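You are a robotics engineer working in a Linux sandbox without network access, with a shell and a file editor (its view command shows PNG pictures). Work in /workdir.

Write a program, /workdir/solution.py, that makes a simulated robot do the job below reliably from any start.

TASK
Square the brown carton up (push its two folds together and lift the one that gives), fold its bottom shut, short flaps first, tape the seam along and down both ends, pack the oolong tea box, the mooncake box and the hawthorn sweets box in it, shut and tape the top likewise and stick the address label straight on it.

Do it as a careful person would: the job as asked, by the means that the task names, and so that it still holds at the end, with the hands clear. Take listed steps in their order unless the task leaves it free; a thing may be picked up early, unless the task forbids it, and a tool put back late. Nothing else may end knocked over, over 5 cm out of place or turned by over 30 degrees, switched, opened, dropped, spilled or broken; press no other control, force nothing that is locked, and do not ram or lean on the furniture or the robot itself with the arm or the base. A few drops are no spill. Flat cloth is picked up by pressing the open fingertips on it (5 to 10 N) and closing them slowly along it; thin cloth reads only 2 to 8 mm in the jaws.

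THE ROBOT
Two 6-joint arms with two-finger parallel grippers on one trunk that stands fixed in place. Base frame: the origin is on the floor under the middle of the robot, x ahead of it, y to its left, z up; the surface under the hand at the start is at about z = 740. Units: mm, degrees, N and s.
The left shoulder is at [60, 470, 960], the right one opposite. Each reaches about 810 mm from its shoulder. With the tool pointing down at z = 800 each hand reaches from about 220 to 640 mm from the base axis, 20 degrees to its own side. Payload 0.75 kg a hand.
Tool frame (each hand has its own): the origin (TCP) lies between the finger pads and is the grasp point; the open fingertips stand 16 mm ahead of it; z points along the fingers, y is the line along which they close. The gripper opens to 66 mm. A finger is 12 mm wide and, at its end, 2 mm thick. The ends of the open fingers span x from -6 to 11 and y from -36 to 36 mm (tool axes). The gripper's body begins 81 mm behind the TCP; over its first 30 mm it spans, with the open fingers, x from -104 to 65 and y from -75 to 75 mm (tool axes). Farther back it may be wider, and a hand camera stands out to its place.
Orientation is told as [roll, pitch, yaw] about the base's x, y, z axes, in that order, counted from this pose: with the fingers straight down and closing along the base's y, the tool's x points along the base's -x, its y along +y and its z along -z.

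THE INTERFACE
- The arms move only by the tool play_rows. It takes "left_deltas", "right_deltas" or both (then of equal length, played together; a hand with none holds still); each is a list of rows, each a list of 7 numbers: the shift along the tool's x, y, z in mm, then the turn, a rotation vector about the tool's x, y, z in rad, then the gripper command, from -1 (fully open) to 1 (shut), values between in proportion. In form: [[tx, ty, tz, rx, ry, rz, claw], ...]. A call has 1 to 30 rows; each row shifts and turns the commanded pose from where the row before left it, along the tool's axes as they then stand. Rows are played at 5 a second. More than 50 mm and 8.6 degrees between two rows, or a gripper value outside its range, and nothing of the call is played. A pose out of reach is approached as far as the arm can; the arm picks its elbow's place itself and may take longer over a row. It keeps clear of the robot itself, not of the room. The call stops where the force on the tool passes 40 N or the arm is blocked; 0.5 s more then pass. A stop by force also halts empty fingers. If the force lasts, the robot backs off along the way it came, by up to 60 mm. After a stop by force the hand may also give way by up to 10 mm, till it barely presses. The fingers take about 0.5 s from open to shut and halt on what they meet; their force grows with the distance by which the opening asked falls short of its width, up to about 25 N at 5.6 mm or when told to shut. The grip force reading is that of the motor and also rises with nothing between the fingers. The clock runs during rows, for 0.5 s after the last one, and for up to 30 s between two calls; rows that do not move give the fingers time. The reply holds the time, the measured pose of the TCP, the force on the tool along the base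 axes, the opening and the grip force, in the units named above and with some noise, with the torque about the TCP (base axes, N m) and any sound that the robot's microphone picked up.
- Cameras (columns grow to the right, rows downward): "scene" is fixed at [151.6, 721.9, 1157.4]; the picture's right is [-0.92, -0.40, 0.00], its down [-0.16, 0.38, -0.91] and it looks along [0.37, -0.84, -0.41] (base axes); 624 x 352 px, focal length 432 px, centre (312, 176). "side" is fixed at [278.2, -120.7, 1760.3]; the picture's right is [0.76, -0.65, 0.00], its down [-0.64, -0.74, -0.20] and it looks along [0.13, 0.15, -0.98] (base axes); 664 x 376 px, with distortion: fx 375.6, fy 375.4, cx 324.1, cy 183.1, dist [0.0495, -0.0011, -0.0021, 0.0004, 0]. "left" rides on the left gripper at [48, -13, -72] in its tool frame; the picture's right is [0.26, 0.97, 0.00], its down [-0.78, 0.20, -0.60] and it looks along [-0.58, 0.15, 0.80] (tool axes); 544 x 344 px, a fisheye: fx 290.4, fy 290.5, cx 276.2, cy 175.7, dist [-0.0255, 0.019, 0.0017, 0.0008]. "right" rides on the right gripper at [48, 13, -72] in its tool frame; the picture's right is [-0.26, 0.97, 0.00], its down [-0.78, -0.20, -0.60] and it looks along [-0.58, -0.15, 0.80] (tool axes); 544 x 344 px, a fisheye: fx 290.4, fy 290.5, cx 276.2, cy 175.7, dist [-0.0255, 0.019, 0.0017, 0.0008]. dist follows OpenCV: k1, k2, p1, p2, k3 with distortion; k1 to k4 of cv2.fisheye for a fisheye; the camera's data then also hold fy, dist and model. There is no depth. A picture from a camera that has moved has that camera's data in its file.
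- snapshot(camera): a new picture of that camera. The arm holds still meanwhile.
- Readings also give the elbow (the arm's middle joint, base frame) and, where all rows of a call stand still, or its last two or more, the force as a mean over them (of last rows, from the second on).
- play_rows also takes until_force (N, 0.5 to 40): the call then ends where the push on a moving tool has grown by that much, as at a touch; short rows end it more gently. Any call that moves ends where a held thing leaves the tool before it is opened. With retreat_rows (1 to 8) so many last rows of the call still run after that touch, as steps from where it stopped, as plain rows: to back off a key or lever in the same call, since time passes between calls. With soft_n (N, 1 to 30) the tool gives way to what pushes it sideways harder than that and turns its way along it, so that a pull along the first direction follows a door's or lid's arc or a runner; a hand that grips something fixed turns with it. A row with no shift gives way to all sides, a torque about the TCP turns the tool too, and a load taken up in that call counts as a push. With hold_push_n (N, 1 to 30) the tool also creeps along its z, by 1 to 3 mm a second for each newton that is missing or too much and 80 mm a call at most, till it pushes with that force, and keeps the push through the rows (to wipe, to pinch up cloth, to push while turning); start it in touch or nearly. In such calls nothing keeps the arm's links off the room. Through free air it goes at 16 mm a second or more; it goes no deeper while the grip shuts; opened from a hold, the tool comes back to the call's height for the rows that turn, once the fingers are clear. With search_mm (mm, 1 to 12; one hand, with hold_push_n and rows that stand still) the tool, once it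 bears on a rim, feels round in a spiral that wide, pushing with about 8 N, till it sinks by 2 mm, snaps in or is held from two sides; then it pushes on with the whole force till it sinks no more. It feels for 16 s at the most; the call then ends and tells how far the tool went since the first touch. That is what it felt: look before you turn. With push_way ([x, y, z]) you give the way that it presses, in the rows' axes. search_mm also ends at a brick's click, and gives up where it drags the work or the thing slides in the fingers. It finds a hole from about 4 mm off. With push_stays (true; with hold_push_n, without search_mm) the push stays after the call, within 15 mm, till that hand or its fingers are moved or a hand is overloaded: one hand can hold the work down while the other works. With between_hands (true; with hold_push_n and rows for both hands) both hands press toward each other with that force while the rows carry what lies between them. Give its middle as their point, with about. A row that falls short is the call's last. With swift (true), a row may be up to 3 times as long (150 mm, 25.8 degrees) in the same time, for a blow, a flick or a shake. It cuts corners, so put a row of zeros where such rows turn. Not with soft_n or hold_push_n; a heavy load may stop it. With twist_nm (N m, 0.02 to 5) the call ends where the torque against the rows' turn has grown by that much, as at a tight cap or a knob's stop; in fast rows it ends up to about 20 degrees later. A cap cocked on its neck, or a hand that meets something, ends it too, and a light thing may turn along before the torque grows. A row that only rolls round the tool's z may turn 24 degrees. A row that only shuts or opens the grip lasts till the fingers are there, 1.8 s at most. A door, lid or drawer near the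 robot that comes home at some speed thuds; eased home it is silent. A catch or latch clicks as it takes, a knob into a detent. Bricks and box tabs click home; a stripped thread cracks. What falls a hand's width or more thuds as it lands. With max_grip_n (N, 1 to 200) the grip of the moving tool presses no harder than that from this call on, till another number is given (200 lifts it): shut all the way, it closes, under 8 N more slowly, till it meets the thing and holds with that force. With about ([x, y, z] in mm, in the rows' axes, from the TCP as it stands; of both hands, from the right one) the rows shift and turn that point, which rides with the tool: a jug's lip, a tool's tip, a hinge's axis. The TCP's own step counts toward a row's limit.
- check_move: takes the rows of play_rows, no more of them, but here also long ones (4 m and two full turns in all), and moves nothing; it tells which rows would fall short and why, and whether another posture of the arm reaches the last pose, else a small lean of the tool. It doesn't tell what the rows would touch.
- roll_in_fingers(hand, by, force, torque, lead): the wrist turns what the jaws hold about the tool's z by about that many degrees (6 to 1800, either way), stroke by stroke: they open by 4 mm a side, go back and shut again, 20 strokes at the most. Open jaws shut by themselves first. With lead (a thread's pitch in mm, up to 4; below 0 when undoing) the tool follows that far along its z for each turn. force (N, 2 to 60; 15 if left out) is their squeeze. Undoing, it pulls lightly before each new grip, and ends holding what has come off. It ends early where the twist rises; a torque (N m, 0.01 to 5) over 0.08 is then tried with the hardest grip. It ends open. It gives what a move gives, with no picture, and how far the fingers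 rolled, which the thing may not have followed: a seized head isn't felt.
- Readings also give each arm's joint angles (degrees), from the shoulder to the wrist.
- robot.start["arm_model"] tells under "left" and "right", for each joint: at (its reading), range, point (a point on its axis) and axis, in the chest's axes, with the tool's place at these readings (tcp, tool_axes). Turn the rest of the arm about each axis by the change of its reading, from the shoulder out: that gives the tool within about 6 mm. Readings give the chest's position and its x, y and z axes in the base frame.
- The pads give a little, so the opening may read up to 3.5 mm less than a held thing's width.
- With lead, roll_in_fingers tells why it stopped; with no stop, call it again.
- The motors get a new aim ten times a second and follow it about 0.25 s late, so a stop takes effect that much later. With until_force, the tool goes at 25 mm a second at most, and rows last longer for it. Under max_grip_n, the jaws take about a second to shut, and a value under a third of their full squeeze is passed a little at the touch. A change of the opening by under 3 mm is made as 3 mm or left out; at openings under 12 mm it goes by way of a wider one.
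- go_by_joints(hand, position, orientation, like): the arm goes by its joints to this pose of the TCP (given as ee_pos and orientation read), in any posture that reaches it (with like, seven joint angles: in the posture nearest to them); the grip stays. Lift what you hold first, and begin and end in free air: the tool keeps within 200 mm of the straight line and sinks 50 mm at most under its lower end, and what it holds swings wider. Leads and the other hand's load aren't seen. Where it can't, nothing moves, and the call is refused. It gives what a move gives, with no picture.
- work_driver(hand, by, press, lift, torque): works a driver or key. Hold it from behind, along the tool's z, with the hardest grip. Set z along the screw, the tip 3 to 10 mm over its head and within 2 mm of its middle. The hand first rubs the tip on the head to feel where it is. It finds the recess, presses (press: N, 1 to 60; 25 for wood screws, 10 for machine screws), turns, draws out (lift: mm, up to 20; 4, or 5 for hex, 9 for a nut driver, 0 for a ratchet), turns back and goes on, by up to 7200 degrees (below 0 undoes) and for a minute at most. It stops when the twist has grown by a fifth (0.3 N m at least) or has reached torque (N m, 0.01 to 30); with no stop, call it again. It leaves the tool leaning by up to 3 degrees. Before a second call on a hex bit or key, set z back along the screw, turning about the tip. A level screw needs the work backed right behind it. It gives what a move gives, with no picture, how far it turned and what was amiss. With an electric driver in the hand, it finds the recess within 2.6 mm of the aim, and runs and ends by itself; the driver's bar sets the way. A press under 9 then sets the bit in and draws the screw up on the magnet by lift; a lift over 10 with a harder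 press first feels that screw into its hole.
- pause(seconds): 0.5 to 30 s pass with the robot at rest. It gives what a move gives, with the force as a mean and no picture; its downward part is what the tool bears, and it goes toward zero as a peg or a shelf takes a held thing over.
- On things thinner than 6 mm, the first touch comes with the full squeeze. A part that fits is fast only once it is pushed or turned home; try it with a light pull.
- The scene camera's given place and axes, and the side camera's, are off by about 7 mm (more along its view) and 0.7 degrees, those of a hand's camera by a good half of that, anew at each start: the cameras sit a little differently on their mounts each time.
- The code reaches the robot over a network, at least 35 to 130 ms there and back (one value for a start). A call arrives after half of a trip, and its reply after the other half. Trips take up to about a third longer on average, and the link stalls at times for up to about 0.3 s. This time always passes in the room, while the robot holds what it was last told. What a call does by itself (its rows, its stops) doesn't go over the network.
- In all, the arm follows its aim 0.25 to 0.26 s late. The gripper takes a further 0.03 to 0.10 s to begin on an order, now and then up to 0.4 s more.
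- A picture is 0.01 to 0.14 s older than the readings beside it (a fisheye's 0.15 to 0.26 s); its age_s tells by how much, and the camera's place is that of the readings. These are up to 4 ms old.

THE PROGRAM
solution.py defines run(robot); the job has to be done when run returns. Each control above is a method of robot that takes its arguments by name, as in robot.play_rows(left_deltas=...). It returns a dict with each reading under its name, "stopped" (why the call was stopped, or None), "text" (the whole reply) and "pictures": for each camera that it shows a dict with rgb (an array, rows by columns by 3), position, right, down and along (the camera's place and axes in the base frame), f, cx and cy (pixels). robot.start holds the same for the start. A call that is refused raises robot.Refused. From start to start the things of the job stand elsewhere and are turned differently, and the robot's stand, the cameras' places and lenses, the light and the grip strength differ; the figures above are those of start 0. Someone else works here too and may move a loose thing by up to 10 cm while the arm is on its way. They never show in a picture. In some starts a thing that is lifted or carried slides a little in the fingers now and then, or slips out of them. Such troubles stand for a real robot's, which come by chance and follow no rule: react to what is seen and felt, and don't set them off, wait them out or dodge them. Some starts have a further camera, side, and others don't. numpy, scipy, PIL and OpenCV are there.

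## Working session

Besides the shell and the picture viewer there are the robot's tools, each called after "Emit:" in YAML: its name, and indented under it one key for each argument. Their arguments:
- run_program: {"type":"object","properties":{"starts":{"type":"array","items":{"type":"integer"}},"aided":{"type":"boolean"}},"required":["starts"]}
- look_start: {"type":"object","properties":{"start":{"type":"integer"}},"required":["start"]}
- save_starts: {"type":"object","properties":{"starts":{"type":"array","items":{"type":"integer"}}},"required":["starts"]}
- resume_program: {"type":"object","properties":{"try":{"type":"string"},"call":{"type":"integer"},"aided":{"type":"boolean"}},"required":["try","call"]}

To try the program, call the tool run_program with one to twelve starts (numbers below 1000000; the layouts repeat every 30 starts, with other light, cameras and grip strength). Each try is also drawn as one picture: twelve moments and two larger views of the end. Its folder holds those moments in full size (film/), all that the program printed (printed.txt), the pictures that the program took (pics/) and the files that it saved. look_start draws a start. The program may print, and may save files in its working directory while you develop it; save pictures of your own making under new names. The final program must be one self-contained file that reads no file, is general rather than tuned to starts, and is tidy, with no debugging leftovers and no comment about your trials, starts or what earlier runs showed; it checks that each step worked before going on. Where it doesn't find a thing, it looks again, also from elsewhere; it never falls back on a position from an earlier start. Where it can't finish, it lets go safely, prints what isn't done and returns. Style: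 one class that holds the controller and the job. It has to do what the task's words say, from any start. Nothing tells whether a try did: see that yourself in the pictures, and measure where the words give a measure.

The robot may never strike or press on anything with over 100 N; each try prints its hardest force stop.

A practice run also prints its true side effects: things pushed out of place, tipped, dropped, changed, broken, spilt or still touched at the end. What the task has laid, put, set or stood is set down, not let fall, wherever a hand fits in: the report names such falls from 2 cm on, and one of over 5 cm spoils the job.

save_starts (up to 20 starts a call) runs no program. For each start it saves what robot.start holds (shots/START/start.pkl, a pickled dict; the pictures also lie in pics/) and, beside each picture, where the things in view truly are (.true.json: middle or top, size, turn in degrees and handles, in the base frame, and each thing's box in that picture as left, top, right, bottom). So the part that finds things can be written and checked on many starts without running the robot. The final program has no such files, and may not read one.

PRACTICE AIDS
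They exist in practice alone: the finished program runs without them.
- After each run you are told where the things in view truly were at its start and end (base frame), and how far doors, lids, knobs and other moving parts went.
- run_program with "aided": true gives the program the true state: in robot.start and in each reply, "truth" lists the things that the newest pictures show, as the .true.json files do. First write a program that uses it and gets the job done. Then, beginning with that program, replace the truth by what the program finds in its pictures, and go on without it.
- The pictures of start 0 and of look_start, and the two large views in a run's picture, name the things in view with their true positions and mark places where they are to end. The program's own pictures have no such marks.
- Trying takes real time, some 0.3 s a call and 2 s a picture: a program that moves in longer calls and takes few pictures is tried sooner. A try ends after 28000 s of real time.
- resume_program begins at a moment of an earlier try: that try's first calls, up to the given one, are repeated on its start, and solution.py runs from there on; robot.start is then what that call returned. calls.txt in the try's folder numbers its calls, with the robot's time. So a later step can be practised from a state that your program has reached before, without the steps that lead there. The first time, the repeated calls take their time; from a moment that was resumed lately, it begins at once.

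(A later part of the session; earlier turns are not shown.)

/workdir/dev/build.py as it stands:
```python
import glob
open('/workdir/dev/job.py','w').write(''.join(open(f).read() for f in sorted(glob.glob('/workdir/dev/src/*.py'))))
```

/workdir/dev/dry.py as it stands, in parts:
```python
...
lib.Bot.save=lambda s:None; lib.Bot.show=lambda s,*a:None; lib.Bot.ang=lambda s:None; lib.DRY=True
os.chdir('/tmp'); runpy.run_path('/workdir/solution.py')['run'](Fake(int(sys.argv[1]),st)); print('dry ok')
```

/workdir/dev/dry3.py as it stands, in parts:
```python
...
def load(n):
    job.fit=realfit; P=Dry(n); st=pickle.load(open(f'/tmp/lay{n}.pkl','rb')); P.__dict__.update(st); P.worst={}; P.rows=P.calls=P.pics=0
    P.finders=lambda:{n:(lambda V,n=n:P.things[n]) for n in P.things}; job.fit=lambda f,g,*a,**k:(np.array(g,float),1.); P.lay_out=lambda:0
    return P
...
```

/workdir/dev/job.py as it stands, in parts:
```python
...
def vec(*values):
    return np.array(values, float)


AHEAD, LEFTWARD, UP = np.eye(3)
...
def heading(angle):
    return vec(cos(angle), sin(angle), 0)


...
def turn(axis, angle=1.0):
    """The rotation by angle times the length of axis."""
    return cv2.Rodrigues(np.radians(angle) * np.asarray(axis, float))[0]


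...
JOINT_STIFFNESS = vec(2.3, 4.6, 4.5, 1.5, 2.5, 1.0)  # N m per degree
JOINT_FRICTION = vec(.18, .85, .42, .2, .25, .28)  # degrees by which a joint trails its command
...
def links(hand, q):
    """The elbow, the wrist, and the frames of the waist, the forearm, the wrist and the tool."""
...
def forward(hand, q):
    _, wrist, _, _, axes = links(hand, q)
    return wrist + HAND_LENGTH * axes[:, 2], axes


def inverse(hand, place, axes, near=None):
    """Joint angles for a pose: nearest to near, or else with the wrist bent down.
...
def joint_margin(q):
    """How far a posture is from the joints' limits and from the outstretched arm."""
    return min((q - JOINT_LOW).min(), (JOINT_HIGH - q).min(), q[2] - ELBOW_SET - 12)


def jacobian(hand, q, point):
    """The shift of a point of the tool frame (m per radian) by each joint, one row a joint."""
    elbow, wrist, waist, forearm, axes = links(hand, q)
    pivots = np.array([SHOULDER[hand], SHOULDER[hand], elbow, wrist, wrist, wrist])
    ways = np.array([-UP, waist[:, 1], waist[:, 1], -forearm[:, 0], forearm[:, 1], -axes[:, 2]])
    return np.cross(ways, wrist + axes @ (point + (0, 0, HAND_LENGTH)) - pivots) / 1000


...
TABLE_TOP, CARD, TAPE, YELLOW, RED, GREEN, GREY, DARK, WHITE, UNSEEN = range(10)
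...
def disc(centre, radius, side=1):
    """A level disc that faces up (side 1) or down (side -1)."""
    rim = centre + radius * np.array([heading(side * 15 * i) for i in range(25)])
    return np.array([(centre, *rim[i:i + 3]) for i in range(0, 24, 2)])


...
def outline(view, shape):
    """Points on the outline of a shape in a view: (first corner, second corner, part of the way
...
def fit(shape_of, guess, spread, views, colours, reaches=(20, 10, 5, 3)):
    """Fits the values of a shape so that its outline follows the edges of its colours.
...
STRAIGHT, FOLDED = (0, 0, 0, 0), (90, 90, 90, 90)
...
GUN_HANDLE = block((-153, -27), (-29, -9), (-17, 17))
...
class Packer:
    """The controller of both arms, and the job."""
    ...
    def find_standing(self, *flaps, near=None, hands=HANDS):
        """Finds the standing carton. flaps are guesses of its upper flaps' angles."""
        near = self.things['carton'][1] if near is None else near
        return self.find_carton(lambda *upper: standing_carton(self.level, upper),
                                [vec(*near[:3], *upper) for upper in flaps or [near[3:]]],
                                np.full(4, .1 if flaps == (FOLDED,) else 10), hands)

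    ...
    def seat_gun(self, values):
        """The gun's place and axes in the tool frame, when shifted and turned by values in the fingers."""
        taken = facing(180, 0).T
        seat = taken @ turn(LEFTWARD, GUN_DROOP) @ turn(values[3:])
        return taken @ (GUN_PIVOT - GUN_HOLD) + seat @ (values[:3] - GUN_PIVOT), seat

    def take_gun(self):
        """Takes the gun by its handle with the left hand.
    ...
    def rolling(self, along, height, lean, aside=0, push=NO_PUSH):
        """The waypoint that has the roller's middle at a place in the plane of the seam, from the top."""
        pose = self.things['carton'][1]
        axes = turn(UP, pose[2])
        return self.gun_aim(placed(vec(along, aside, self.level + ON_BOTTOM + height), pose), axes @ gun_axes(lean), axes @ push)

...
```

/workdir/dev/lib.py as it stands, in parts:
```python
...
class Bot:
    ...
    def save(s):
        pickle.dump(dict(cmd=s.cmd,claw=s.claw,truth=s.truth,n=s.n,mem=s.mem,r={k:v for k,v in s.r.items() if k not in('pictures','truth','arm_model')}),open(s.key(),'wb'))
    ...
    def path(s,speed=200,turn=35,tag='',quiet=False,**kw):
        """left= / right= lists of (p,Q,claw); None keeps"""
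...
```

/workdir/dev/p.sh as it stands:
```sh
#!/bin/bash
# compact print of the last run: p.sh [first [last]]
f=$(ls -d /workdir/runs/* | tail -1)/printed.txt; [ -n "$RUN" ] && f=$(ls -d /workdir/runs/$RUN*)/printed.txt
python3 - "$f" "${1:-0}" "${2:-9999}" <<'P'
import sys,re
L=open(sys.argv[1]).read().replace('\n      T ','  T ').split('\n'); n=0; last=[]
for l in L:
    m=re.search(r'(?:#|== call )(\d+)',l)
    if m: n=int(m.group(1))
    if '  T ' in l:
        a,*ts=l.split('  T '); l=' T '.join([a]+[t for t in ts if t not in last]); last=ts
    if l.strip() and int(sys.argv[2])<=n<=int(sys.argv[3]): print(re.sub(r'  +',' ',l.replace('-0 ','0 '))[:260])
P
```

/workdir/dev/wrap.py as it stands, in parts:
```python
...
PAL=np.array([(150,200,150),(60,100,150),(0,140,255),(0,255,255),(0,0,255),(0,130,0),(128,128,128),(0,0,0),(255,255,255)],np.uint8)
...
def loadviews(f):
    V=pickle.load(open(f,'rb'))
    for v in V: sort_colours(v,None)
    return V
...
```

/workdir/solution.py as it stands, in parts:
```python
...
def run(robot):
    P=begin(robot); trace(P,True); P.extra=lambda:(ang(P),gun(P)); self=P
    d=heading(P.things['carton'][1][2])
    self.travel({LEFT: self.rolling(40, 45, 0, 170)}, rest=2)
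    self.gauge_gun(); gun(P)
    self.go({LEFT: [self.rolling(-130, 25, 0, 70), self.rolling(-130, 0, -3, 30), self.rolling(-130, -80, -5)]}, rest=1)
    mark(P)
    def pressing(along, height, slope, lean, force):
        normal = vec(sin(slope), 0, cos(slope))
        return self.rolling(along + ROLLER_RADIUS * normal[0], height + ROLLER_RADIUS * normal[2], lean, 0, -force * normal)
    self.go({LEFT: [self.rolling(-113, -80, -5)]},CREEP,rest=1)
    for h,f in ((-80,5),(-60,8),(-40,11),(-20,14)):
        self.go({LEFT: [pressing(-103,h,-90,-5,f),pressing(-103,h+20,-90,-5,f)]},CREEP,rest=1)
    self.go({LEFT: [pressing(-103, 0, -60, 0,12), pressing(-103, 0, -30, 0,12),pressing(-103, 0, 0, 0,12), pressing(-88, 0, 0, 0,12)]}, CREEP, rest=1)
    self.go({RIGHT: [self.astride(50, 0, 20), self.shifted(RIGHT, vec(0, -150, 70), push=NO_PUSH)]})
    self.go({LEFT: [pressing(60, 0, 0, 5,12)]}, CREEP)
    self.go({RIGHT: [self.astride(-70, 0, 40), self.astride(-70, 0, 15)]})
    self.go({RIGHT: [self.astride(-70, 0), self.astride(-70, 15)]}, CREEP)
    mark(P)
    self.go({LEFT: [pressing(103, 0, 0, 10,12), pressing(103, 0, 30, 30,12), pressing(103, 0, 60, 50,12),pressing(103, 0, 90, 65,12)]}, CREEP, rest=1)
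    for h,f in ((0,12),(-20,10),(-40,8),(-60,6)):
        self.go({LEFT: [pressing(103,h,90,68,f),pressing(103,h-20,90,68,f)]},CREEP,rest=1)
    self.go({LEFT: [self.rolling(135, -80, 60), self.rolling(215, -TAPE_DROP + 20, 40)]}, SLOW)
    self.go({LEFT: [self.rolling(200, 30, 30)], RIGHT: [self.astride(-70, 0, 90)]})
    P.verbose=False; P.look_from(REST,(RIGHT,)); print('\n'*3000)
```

```bash
cd /workdir; python3 dev/build.py; python3 - <<'E'
s=open('solution.py').read()
s=s.replace("    d=heading(P.things['carton'][1][2])\n","    P.verbose=False; self.find_standing(FOLDED, hands=(LEFT,)); self.take_gun(); P.verbose=True\n")
open('solution.py','w').write(s)
E
cat solution.py | head -8
```

```text
import sys; sys.path.insert(0,'/workdir/dev')
from wrap import *
def run(robot):
    P=begin(robot); trace(P,True); P.extra=lambda:(ang(P),gun(P)); self=P
    P.verbose=False; self.find_standing(FOLDED, hands=(LEFT,)); self.take_gun(); P.verbose=True
    self.travel({LEFT: self.rolling(40, 45, 0, 170)}, rest=2)
    self.gauge_gun(); gun(P)
    self.go({LEFT: [self.rolling(-130, 25, 0, 70), self.rolling(-130, 0, -3, 30), self.rolling(-130, -80, -5)]}, rest=1)
```

Emit:
resume_program:
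  try: "053_start7"
  call: 168
  aided: true

```text
start 7: the program ran to its end; ended at 350 s after 45 calls; force stops 0; side effects: pc gun is still touched; picture: runs/058_start7/film.png
truly, at the start (base frame, mm): brown carton middle [420.0, 109.0, 742.0], turned -88.0 degrees; oolong tea box middle [336.0, -268.0, 760.0], turned 60.0 degrees; brown carton inside top [375.0, 107.0, 813.0], turned -88.0 degrees; mooncake box middle [459.0, -354.0, 758.0], turned 76.0 degrees; hawthorn sweets box middle [320.0, -436.0, 756.0], turned -87.0 degrees; address label middle [651.0, -282.0, 815.0], turned -79.0 degrees; brown carton left bottom flap middle [336.0, 135.0, 748.0], turned to 0.0 degrees (shut 90.0, open 0.0); brown carton front bottom flap middle [334.0, 105.0, 742.0], turned to 0.0 degrees (shut 90.0, open 0.0); brown carton left wall middle [419.0, 139.0, 748.0], turned to 2.0 degrees (shut 90.0, open 0.0); brown carton back bottom flap middle [339.0, -35.0, 751.0], turned to 0.0 degrees (shut 90.0, open 0.0); brown carton back wall middle [426.0, -31.0, 751.0], turned to 178.0 degrees (shut 90.0, open 0.0); brown carton right bottom flap middle [345.0, -65.0, 744.0], turned to -0.0 degrees (shut 90.0, open 0.0); brown carton left top flap middle [501.0, 142.0, 748.0], turned to 0.0 degrees (shut 90.0, open 0.0); brown carton front top flap middle [506.0, 112.0, 742.0], turned to 0.0 degrees (shut 90.0, open 0.0); brown carton right wall middle [427.0, -62.0, 744.0], turned to 2.0 degrees (shut 90.0, open 0.0); brown carton back top flap middle [512.0, -28.0, 751.0], turned to 0.0 degrees (shut 90.0, open 0.0)
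truly, at the end (base frame, mm): brown carton middle [598.0, 305.0, 861.0], turned -171.0 degrees; oolong tea box middle [294.0, -269.0, 760.0], turned 119.0 degrees; brown carton inside top [610.0, 234.0, 906.0], turned -171.0 degrees; mooncake box middle [459.0, -354.0, 758.0], turned 76.0 degrees; hawthorn sweets box middle [320.0, -436.0, 756.0], turned -87.0 degrees; address label middle [651.0, -282.0, 815.0], turned -79.0 degrees; red tape gun middle [498.0, 198.0, 1081.0], turned -147.0 degrees; brown carton back bottom flap middle [617.0, 187.0, 939.0], turned to 41.5 degrees (shut 90.0, open 0.0); brown carton front bottom flap middle [603.0, 277.0, 934.0], turned to 53.2 degrees (shut 90.0, open 0.0); brown carton right bottom flap middle [544.0, 224.0, 910.0], turned to 86.9 degrees (shut 90.0, open 0.0); brown carton left bottom flap middle [675.0, 245.0, 910.0], turned to 87.1 degrees (shut 90.0, open 0.0); brown carton right wall middle [509.0, 218.0, 861.0], turned to 89.8 degrees (shut 90.0, open 0.0); brown carton back wall middle [621.0, 163.0, 861.0], turned to 90.2 degrees (shut 90.0, open 0.0); brown carton right top flap middle [509.0, 218.0, 779.0], turned to 0.0 degrees (shut 90.0, open 0.0); brown carton back top flap middle [621.0, 162.0, 775.0], turned to -1.8 degrees (shut 90.0, open 0.0); brown carton front top flap middle [598.0, 304.0, 775.0], turned to 1.5 degrees (shut 90.0, open 0.0)
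truly, parts that move: brown carton left bottom flap turns from 90 (shut) to 0 (open) degrees: 0 at the start, 0 to 90.2 on the way, 87.1 at the end; brown carton front bottom flap turns from 90 (shut) to 0 (open) degrees: 0 at the start, 0 to 90.3 on the way, 53.2 at the end; brown carton left wall turns from 90 (shut) to 0 (open) degrees: 2 at the start, 2 to 92.2 on the way, 89.8 at the end; brown carton back bottom flap turns from 90 (shut) to 0 (open) degrees: 0 at the start, 0 to 89.5 on the way, 41.5 at the end; brown carton back wall turns from 90 (shut) to 0 (open) degrees: 178 at the start, 87.8 to 178 on the way, 90.2 at the end; brown carton right bottom flap turns from 90 (shut) to 0 (open) degrees: -0 at the start, -0 to 90.2 on the way, 86.9 at the end; brown carton left top flap turns from 90 (shut) to 0 (open) degrees: 0 at the start, 0 to 0 on the way, -0 at the end; brown carton front top flap turns from 90 (shut) to 0 (open) degrees: 0 at the start, 0 to 6.2 on the way, 1.5 at the end
```

```bash
cd /workdir; dev/p.sh
```

```text
 fit find_carton [363.8 17. 49.3 90. 90. 90. 90. ] 0.79
 fit find_gun [436.5 355.4 12.6] 0.68
 fit take_gun [438.3 355.4 11.9] 0.86
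 #187 run:6 l 243 130 1146 lag -1 -1 0 F 1 -4 -1 w 21.8 T 307 67 861 y-129 t90 kb=89 kt=-2 fb=90 ft=6 lb=90 lw=88 rb=90 T gun 224 128 1093 y-49 t92 model-true [ 3. -9. 8.] roller [ 39. 170. 45.]
 fit gauge_gun [0. 0. 0. 0. 0. 0.] 0.00
 #189 run:8 l 253 -122 1022 lag 1 -1 4 F 0 0 -2 w 21.8 T 307 67 861 y-129 t90 kb=89 kt=-2 fb=90 ft=5 lb=90 lw=88 rb=90 T gun 238 -123 970 y25 t92 model-true [ 1. -8. 5.] roller [-131. -2. -76.]
== call 190 t=304 
 #191 run:13 l 259 -112 1012 lag -4 -4 -6 F 0 -11 -3 w 21.8 T gun 244 -111 960 y34 t91 model-true [ 1. -8. 6.] roller [-118. 3. -86.]
 #192 run:15 l 267 -107 1027 lag 4 1 -11 F -3 -4 -8 w 22.1 T gun 250 -108 976 y24 t91 model-true [ 3. -7. 4.] roller [-110. 2. -71.]
 #193 run:15 l 274 -103 1048 lag 11 5 -10 F -3 -2 -8 w 23.0 T gun 257 -106 997 y-71 t91 model-true [ 4. -5. 5.] roller [-101. -1. -49.]
 !!#194 ['heard: rip']
 #194 run:15 l 280 -100 1070 lag 18 8 -8 F -4 2 -8 w 23.7 T gun 262 -105 1020 y-128 t90 model-true [ 5. -4. 4.] roller [-94. -5. -27.]
 !!#195 ['heard: rip']
 #195 run:15 l 287 -96 1098 lag 24 12 0 F -5 4 -9 w 24.3 T gun 266 -103 1049 y-159 t87 model-true [ 9. -2. 2.] roller [-86. -8. 0.]
 #196 run:16 l 280 -84 1080 lag -10 -8 -31 F 0 -12 -2 w 22.7 T gun 256 -90 1030 y-154 t87 model-true [ 6. -4. 6.] roller [-101. 14. -21.]
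 #197 run:17 r 405 -106 1000 lag 0 -1 -1 F 4 3 0 w 50.6 T 350 67 861 y-136 t90 kb=51 kt=-2 fb=53 lb=88 lw=87 rb=88 T gun 265 -83 1029 y170 t87 model-true [ 4. -7. 7.] roller [-90. 10. -19.]
 #198 run:18 l 396 46 1087 lag -1 -2 -27 F 3 -6 -2 w 22.1 T 476 167 861 y-152 t90 kb=51 kt=-2 fb=53 lb=88 lw=87 rb=88 T gun 370 41 1035 y-153 t87 model-true [ 6. -7. 9.] roller [ 61. 11. -16.]
 #199 run:19 r 320 -42 949 lag 2 1 4 F 0 0 2 w 50.6 T gun 370 42 1035 y-153 t87 model-true [ 6. -8. 9.] roller [ 61. 11. -16.]
 #200 run:20 r 312 -49 908 lag -6 -6 -23 F -1 0 1 w 50.6 T gun 370 42 1036 y-153 t87 model-true [ 6. -8. 8.] roller [ 61. 11. -16.]
== call 201 t=328 
 !!#202 ['heard: snap']
 #203 run:22 l 527 194 1024 lag -16 -24 1 F -5 0 -4 w 21.8 T 518 200 861 y-160 t90 kb=51 kt=-2 fb=52 lb=88 lw=87 rb=88 T gun 476 163 1019 y-133 t88 model-true [13. -1. 4.] roller [83. 5. 5.]
 #204 run:24 l 530 198 1000 lag -16 -23 6 F 2 -2 1 w 21.8 T 511 212 861 y-159 t90 kb=46 kt=-2 fb=67 lb=89 lw=87 rb=88 T gun 479 166 999 y-133 t89 model-true [14. 0. 3.] roller [83. 5. -9.]
 #205 run:24 l 534 201 987 lag -12 -21 13 F 0 0 4 w 21.8 T 510 217 861 y-157 t90 kb=45 kt=-2 fb=74 lb=89 lw=87 rb=88 T gun 483 169 989 y-133 t89 model-true [15. -1. 2.] roller [ 85. 1. -18.]
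 #206 run:24 l 537 204 973 lag -9 -17 19 F 0 0 9 w 23.0 T 511 216 861 y-157 t90 kb=44 kt=-2 fb=78 lb=89 lw=87 rb=88 T gun 486 172 979 y-132 t91 model-true [15. -1. -2.] roller [ 88. -1. -30.]
 #207 run:24 l 543 206 961 lag -3 -16 27 F 2 -2 13 w 24.0 T 509 219 861 y-157 t90 kb=38 kt=-2 fb=82 ft=3 lb=89 lw=87 rb=88 T gun 493 173 974 y-133 t83 model-true [15. -1. -7.] roller [ 89. -9. -36.]
 #208 run:25 l 569 246 1035 lag -1 -4 0 F -1 -1 -4 w 22.4 T 585 296 861 y-167 t90 kb=41 kt=-2 fb=64 ft=2 lb=88 lw=92 rb=88 T gun 519 219 1011 y-138 t80 model-true [17. -3. 2.] roller [208. -1. -42.]
 #209 run:26 l 545 215 1117 lag 4 -1 -5 F 1 0 -8 w 21.8 || r 317 -42 1015 lag -1 1 -5 F 0 -1 -3 w 50.6 T 598 305 861 y-171 t90 kb=41 kt=-2 fb=53 lb=87 lw=89 rb=86 T gun 498 199 1078 y-147 t81 model-true [ 17. -10. 10.] roller [202. -1. 25.]
```

View /workdir/runs/058_start7/film.png

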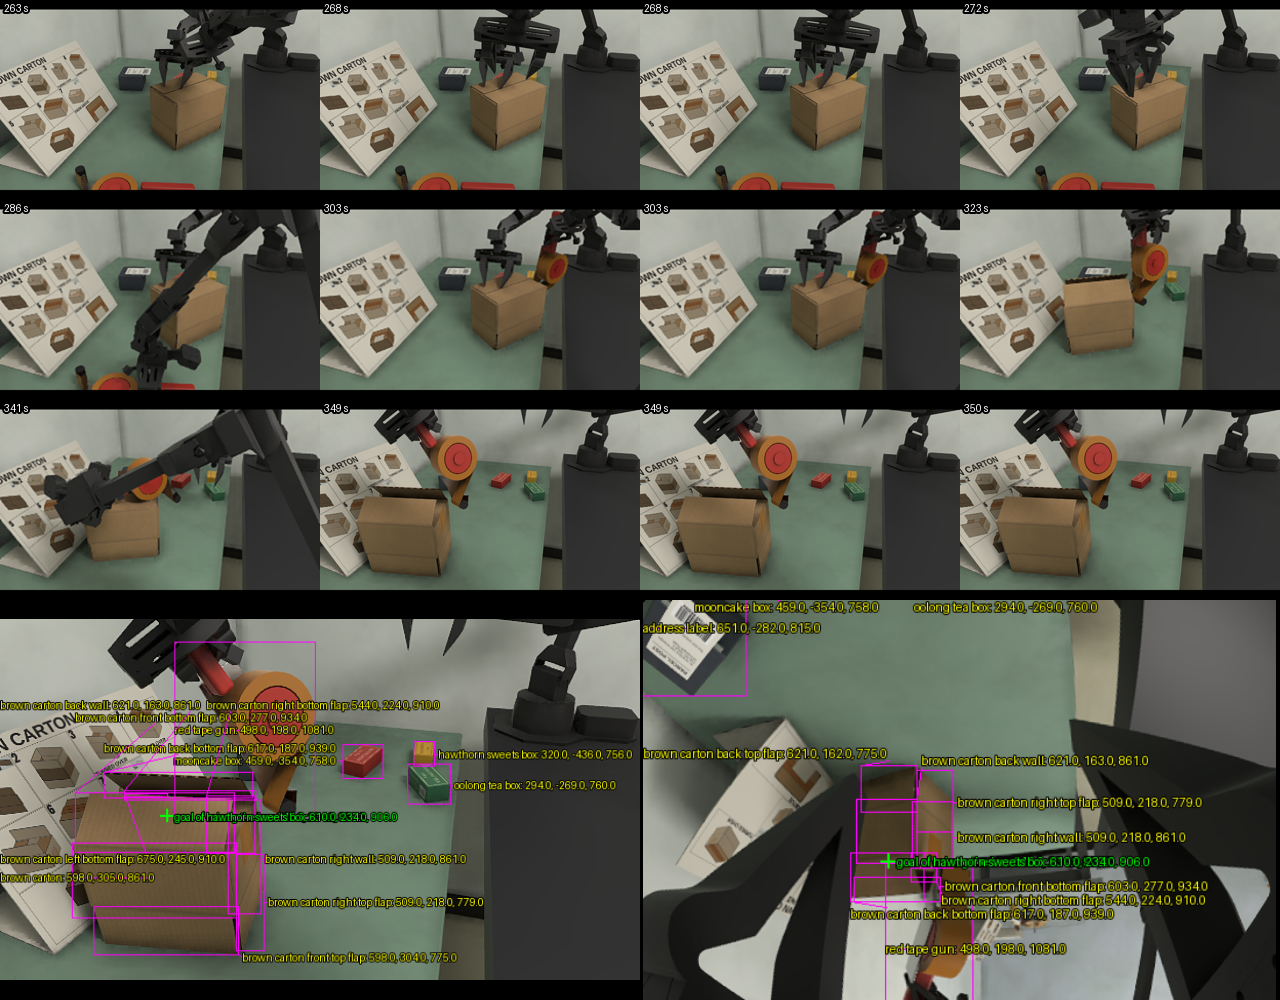

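```bash
cd /workdir; ls runs/058_start7 runs/058_start7/pics runs/058_start7/film | head -60
```

```text
runs/058_start7:
calls.txt
film
film.png
pics
printed.txt
solution.py
views172.pkl
views176.pkl
views178.pkl
views188.pkl
views213.pkl

runs/058_start7/film:
00_263s.png
01_268s.png
02_268s.png
03_272s.png
04_286s.png
05_303s.png
06_303s.png
07_323s.png
08_341s.png
09_349s.png
10_349s.png
11_350s.png

runs/058_start7/pics:
203_left.json
203_left.png
204_scene.json
204_scene.png
205_side.json
205_side.png
207_left.json
207_left.png
208_scene.json
208_scene.png
209_side.json
209_side.png
211_left.json
211_left.png
222_left.json
222_left.png
248_right.json
248_right.png
249_scene.json
249_scene.png
250_side.json
250_side.png
```

```bash
cd /workdir; python3 - <<'E'
from PIL import Image
d='runs/058_start7/'
a=Image.open(d+'pics/222_left.png'); b=Image.open(d+'pics/249_scene.png'); c=Image.open(d+'film/06_303s.png'); e=Image.open(d+'pics/250_side.png')
print(a.size,b.size,c.size)
W=Image.new('RGB',(1300,900))
W.paste(a,(0,0)); W.paste(b.crop((60,120,330,350)).resize((600,511),Image.LANCZOS),(620,0)); W.paste(c,(0,360))
W.save('v/a.png')
E
```

```text
(544, 344) (624, 352) (640, 400)
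```

View /workdir/v/a.png

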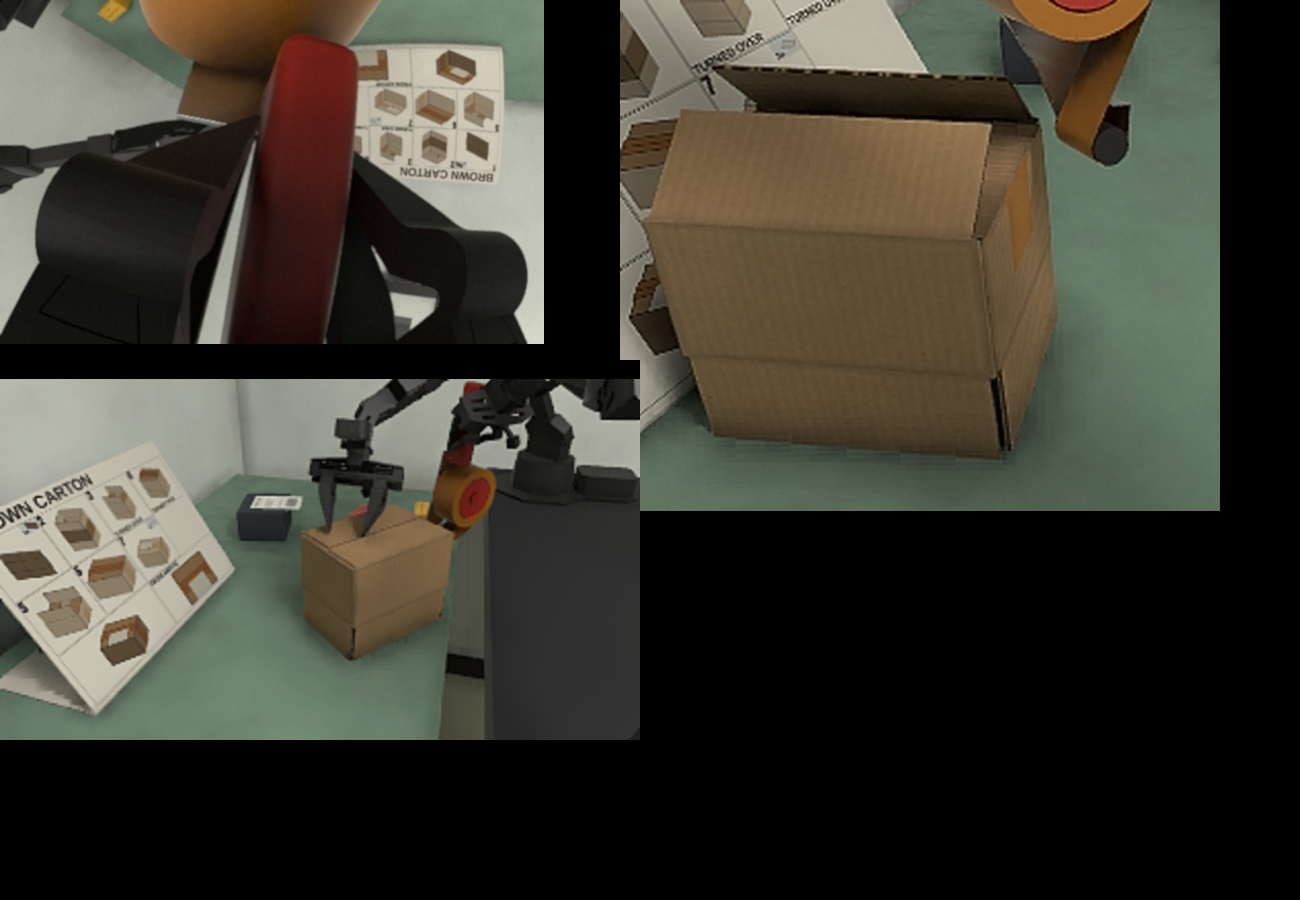

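```bash
cd /workdir; ls shots/7 shots/7/pics; python3 - <<'E'
import json,glob
f=glob.glob('shots/7/pics/*scene*.true.json')[0]
T=json.load(open(f))
for t in (T if isinstance(T,list) else T.get('things',T)):
    if 'gun' in t['name'] or 'label' in t['name'] or 'goal' in t['name'] or 'inside' in t['name']: print(t)
E
ls dev/st2 | tail -4
```

```text
shots/7:
pics
start.pkl

shots/7/pics:
000_left.json
000_left.png
000_left.true.json
000_right.json
000_right.png
000_right.true.json
000_scene.json
000_scene.png
000_scene.true.json
000_side.json
000_side.png
000_side.true.json
{'name': 'brown carton inside', 'top': [375.0, 107.0, 813.0], 'size': [188.0, 128.0], 'yaw': -88.0}
{'name': 'address label', 'centre': [651.0, -282.0, 815.0], 'size': [76.0, 114.0, 0.0], 'yaw': -79.0, 'tilt': 0, 'foot_top_z': [814.0, 816.0], 'box': [244, 114, 295, 127]}
179867251341_190.key
179867251341_190.pkl
179867254359_201.key
179867254359_201.pkl
```

```bash
cd /workdir; python3 - <<'E'
import json,glob,sys,pickle
sys.path.insert(0,'dev')
from wrap import *
st=pickle.load(open('dev/st2/179867251341_190.pkl','rb'))
print(st['_truth']['red tape gun'])
for n,t in st['_truth'].items():
    if 'goal' in n: print(t)
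V=loadviews('runs/058_start7/views188.pkl'); v=V[0]
P=Packer.__new__(Packer); P.__dict__.update(st)
place,axes=forward(LEFT,v['q']+P.joint_error[LEFT])
def cyl(c,r,h):
    rim=c+r*np.array([heading(15*i) for i in range(25)])
    side=np.array([(rim[i]-UP*h,rim[i+1]-UP*h,rim[i+1]+UP*h,rim[i]+UP*h) for i in range(24)])
    return np.concatenate([side,disc(c+UP*h,r,1),disc(c-UP*h,r,-1)])
ROLL=cyl(vec(35.5,8,0),55,24)
def sh(values,S=ROLL):
    o,s=P.seat_gun(values); return place+(o+S@s.T)@axes.T
val,sup=fit(sh,np.zeros(6),(5,1,3,.5,5,1),V,(TAPE,YELLOW,CARD),(40,20,8,3))
print(val,sup, sh(val,np.zeros(3)), sh(val*0,np.zeros(3)))
ims=[]
for x in (0*val,val):
    im=cv2.resize(v['rgb'][...,::-1],None,fx=1.3,fy=1.3)
    for S in (ROLL,GUN_HANDLE):
        for u in outline(v,sh(x,S))[1]: cv2.circle(im,tuple(np.int32(u*1.3)),2,(255,0,255),-1)
    ims.append(im)
cv2.imwrite('v/a.png',np.vstack([np.hstack(ims),np.hstack([cv2.resize(PAL[v['colour']],None,fx=1.3,fy=1.3),ims[0]*0])]))
E
```

```text
{'name': 'red tape gun', 'centre': [238.0, -122.0, 969.0], 'size': [307.0, 125.0, 58.0], 'yaw': 26.0, 'tilt': 92, 'foot_top_z': [810.0, 1128.0], 'handles': [[242.0, -112.0, 1064.0]]}
[ 17.7   0.2  -9.  -32.3  -5.8   5.8] 0.3333333333333333 [ 237.1  110.  1084.2] [ 227.4  119.1 1101.1]
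```

View /workdir/v/a.png

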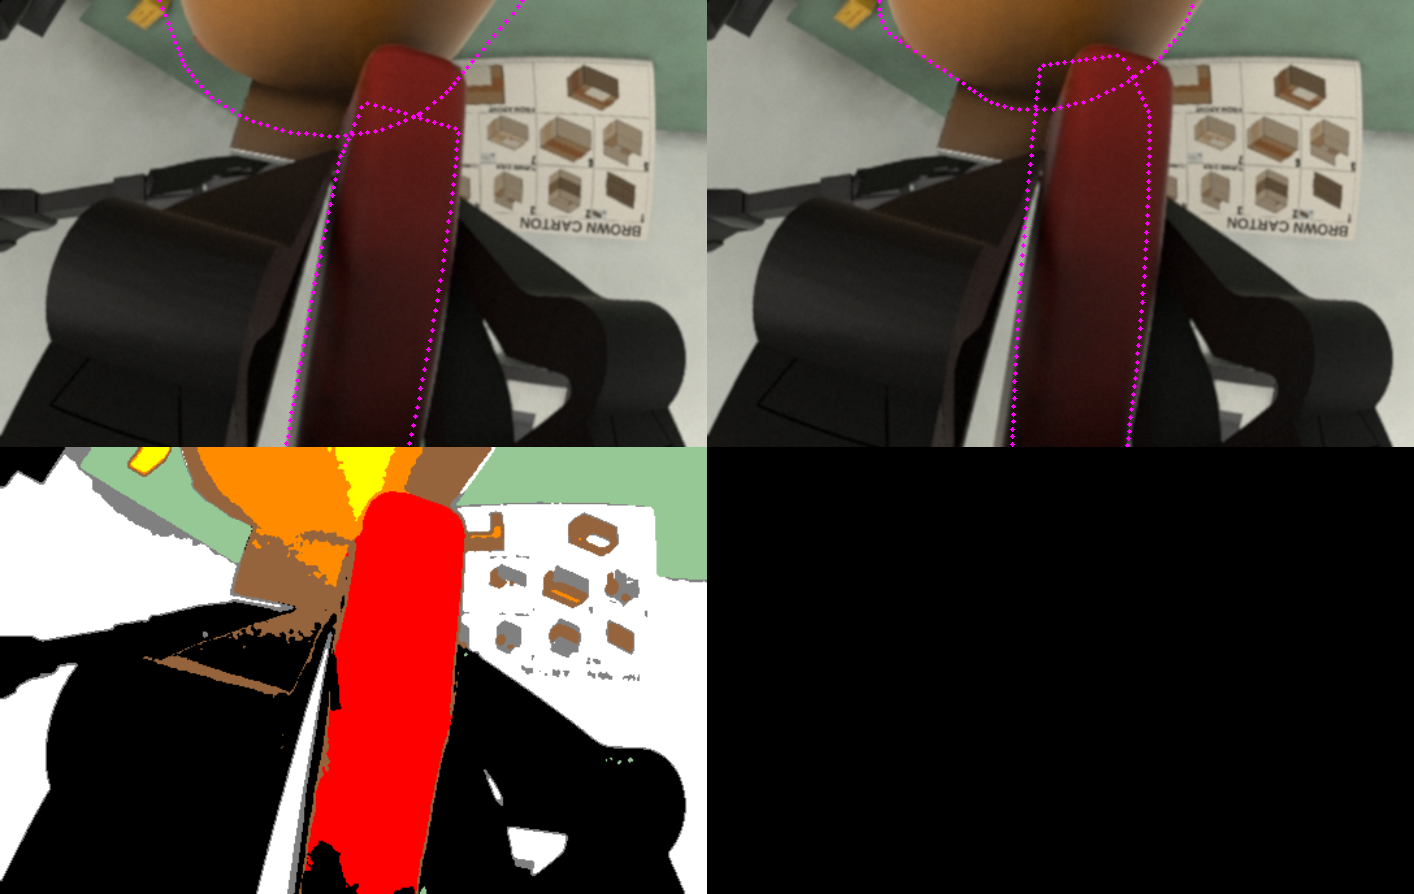

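```bash
cd /workdir; python3 - <<'E'
import sys,pickle
sys.path.insert(0,'dev')
from wrap import *
st=pickle.load(open('dev/st2/179867251341_190.pkl','rb'))
P=Packer.__new__(Packer); P.__dict__.update(st)
pose=P.things['carton'][1]; R=turn(UP,pose[2]); print(pose,P.contact)
for a,h,lean in((-113,-64,-5),(-113,-64,-15),(-113,-64,-25),(-113,0,-5),(-113,0,-15),(-113,0,-25),(-113,0,-35),(0,10,0),(113,0,65),(113,-64,68),(113,-64,50)):
    w=P.rolling(a,h,lean); q=inverse(LEFT,w['place'],w['axes'])
    J=jacobian(LEFT,q,P.contact[LEFT]); Jt=jacobian(LEFT,q,np.zeros(3))
    C=R.T@(J.T/JOINT_STIFFNESS)@J@R*1000*np.pi/180; Ct=R.T@(Jt.T/JOINT_STIFFNESS)@J@R*1000*np.pi/180
    el,wr=links(LEFT,q)[:2]
    print(a,h,lean,q.round(),'margin %.0f'%joint_margin(q),'wrist',wr.round(),'tcp',w['place'].round()); print('   C',C.round(2).tolist(),' tcp per N d',Ct[:,0].round(2).tolist(), 'fric',(R.T@(J.T*JOINT_FRICTION)*17.45).round().tolist())
E
```

```text
[363.8  17.   49.3  90.   90.   90.   90. ] {'left': array([133. ,  31.5, 130.8]), 'right': array([ 0.,  0., 16.])}
-113 -64 -5 [ 80.  31.  61. -35.  59.  48.] margin 38 wrist [ 149.  -27. 1177.] tcp [ 263. -108. 1034.]
   C [[3.74, -1.03, -0.08], [-1.03, 1.71, -0.97], [-0.08, -0.97, 1.99]]  tcp per N d [2.76, -1.23, -0.35] fric [[-2.0, 1.0, 2.0, -1.0, 1.0, -1.0], [1.0, 1.0, 2.0, 1.0, 1.0, 0.0], [0.0, -8.0, -3.0, -0.0, -0.0, -0.0]]
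-113 -64 -15 [ 84.  41.  46. -41.  70.  44.] margin 23 wrist [ 113.  -69. 1162.] tcp [ 243. -132. 1023.]
   C [[3.58, -1.02, 0.15], [-1.02, 1.67, -0.91], [0.15, -0.91, 1.99]]  tcp per N d [2.73, -1.37, -0.25] fric [[-2.0, 1.0, 1.0, -1.0, 1.0, -1.0], [1.0, 1.0, 2.0, 1.0, 1.0, 0.0], [0.0, -8.0, -2.0, -1.0, -0.0, -0.0]]
-113 -64 -25 [ 88.  60.  15. -46.  86.  32.] margin -9 wrist [  79. -109. 1137.] tcp [ 224. -153. 1007.]
   C [[3.29, -0.97, 0.33], [-0.97, 1.5, -0.74], [0.33, -0.74, 1.98]]  tcp per N d [2.65, -1.47, -0.12] fric [[-2.0, 1.0, 1.0, -1.0, 1.0, -1.0], [1.0, 1.0, 1.0, 1.0, 1.0, 0.0], [0.0, -8.0, -2.0, -1.0, -0.0, -0.0]]
-113 0 -5 [ 80.  32.  46. -31.  70.  40.] margin 23 wrist [ 149.  -27. 1241.] tcp [ 263. -108. 1098.]
   C [[3.72, -1.14, 0.08], [-1.14, 1.61, -0.79], [0.08, -0.79, 1.99]]  tcp per N d [2.79, -1.3, -0.16] fric [[-2.0, 0.0, 1.0, -1.0, 1.0, -1.0], [1.0, 1.0, 2.0, 1.0, 1.0, 0.0], [0.0, -8.0, -3.0, -0.0, -0.0, -0.0]]
-113 0 -15 [ 84.  48.  21. -38.  84.  32.] margin -2 wrist [ 113.  -69. 1226.] tcp [ 243. -132. 1087.]
   C [[3.48, -1.07, 0.31], [-1.07, 1.49, -0.67], [0.31, -0.67, 1.91]]  tcp per N d [2.73, -1.41, -0.04] fric [[-2.0, 0.0, 1.0, -1.0, 1.0, -1.0], [1.0, 0.0, 1.0, 1.0, 1.0, 0.0], [0.0, -8.0, -2.0, -1.0, -0.0, -0.0]]
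-113 0 -25 [ 88.  56.  11. -46.  91.  27.] margin -12 wrist [  78.  -89. 1193.] tcp [ 224. -153. 1071.]
   C [[3.12, -0.89, 0.43], [-0.89, 1.36, -0.58], [0.43, -0.58, 1.84]]  tcp per N d [2.54, -1.38, 0.01] fric [[-2.0, 1.0, 1.0, -1.0, 1.0, -1.0], [1.0, 1.0, 1.0, 0.0, 1.0, 0.0], [0.0, -8.0, -2.0, -1.0, -0.0, -0.0]]
-113 0 -35 [ 91.  60.  11. -53.  94.  25.] margin -12 wrist [  49. -104. 1154.] tcp [ 207. -173. 1050.]
   C [[2.78, -0.73, 0.48], [-0.73, 1.27, -0.52], [0.48, -0.52, 1.85]]  tcp per N d [2.35, -1.34, 0.03] fric [[-2.0, 1.0, 1.0, -1.0, 1.0, -0.0], [1.0, 1.0, 1.0, 0.0, 1.0, 0.0], [0.0, -7.0, -1.0, -1.0, -0.0, -0.0]]
0 10 0 [ 65.  14.  73. -21.  54.  31.] margin 49 wrist [ 242.   80. 1255.] tcp [ 347.  -10. 1111.]
   C [[3.78, -0.62, -0.0], [-0.62, 1.31, -0.87], [-0.0, -0.87, 1.92]]  tcp per N d [2.76, -0.72, -0.18] fric [[-2.0, 0.0, 1.0, -1.0, 1.0, -1.0], [0.0, 0.0, 2.0, 0.0, 1.0, 0.0], [0.0, -8.0, -3.0, -0.0, -0.0, -0.0]]
113 0 65 [  8.  27.  86.  78.  71. -37.] margin 43 wrist [ 522.  407. 1083.] tcp [ 543.  218. 1022.]
   C [[2.62, -0.47, -0.4], [-0.47, 1.13, -0.66], [-0.4, -0.66, 2.19]]  tcp per N d [2.37, 0.32, 0.0] fric [[-2.0, -0.0, -1.0, -0.0, -1.0, -0.0], [0.0, 1.0, 2.0, -1.0, 1.0, 0.0], [0.0, -6.0, -2.0, 1.0, 1.0, 1.0]]
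113 -64 68 [  7.  35.  89.  83.  71. -47.] margin 35 wrist [ 528.  413. 1004.] tcp [546. 222. 950.]
   C [[2.58, -0.56, -0.25], [-0.56, 1.27, -0.76], [-0.25, -0.76, 2.1]]  tcp per N d [2.38, 0.29, 0.13] fric [[-2.0, -1.0, -1.0, -0.0, -1.0, -0.0], [0.0, 1.0, 2.0, -1.0, 1.0, 0.0], [0.0, -6.0, -1.0, 1.0, 1.0, 1.0]]
113 -64 50 [ 14.  22.  93.  72.  58. -44.] margin 48 wrist [ 487.  367. 1087.] tcp [521. 193. 995.]
   C [[2.98, -0.45, -0.44], [-0.45, 1.25, -0.88], [-0.44, -0.88, 1.99]]  tcp per N d [2.47, 0.2, 0.02] fric [[-2.0, -1.0, -1.0, -0.0, -1.0, -0.0], [0.0, 1.0, 2.0, -1.0, 1.0, 0.0], [0.0, -7.0, -2.0, 1.0, 0.0, 0.0]]
```

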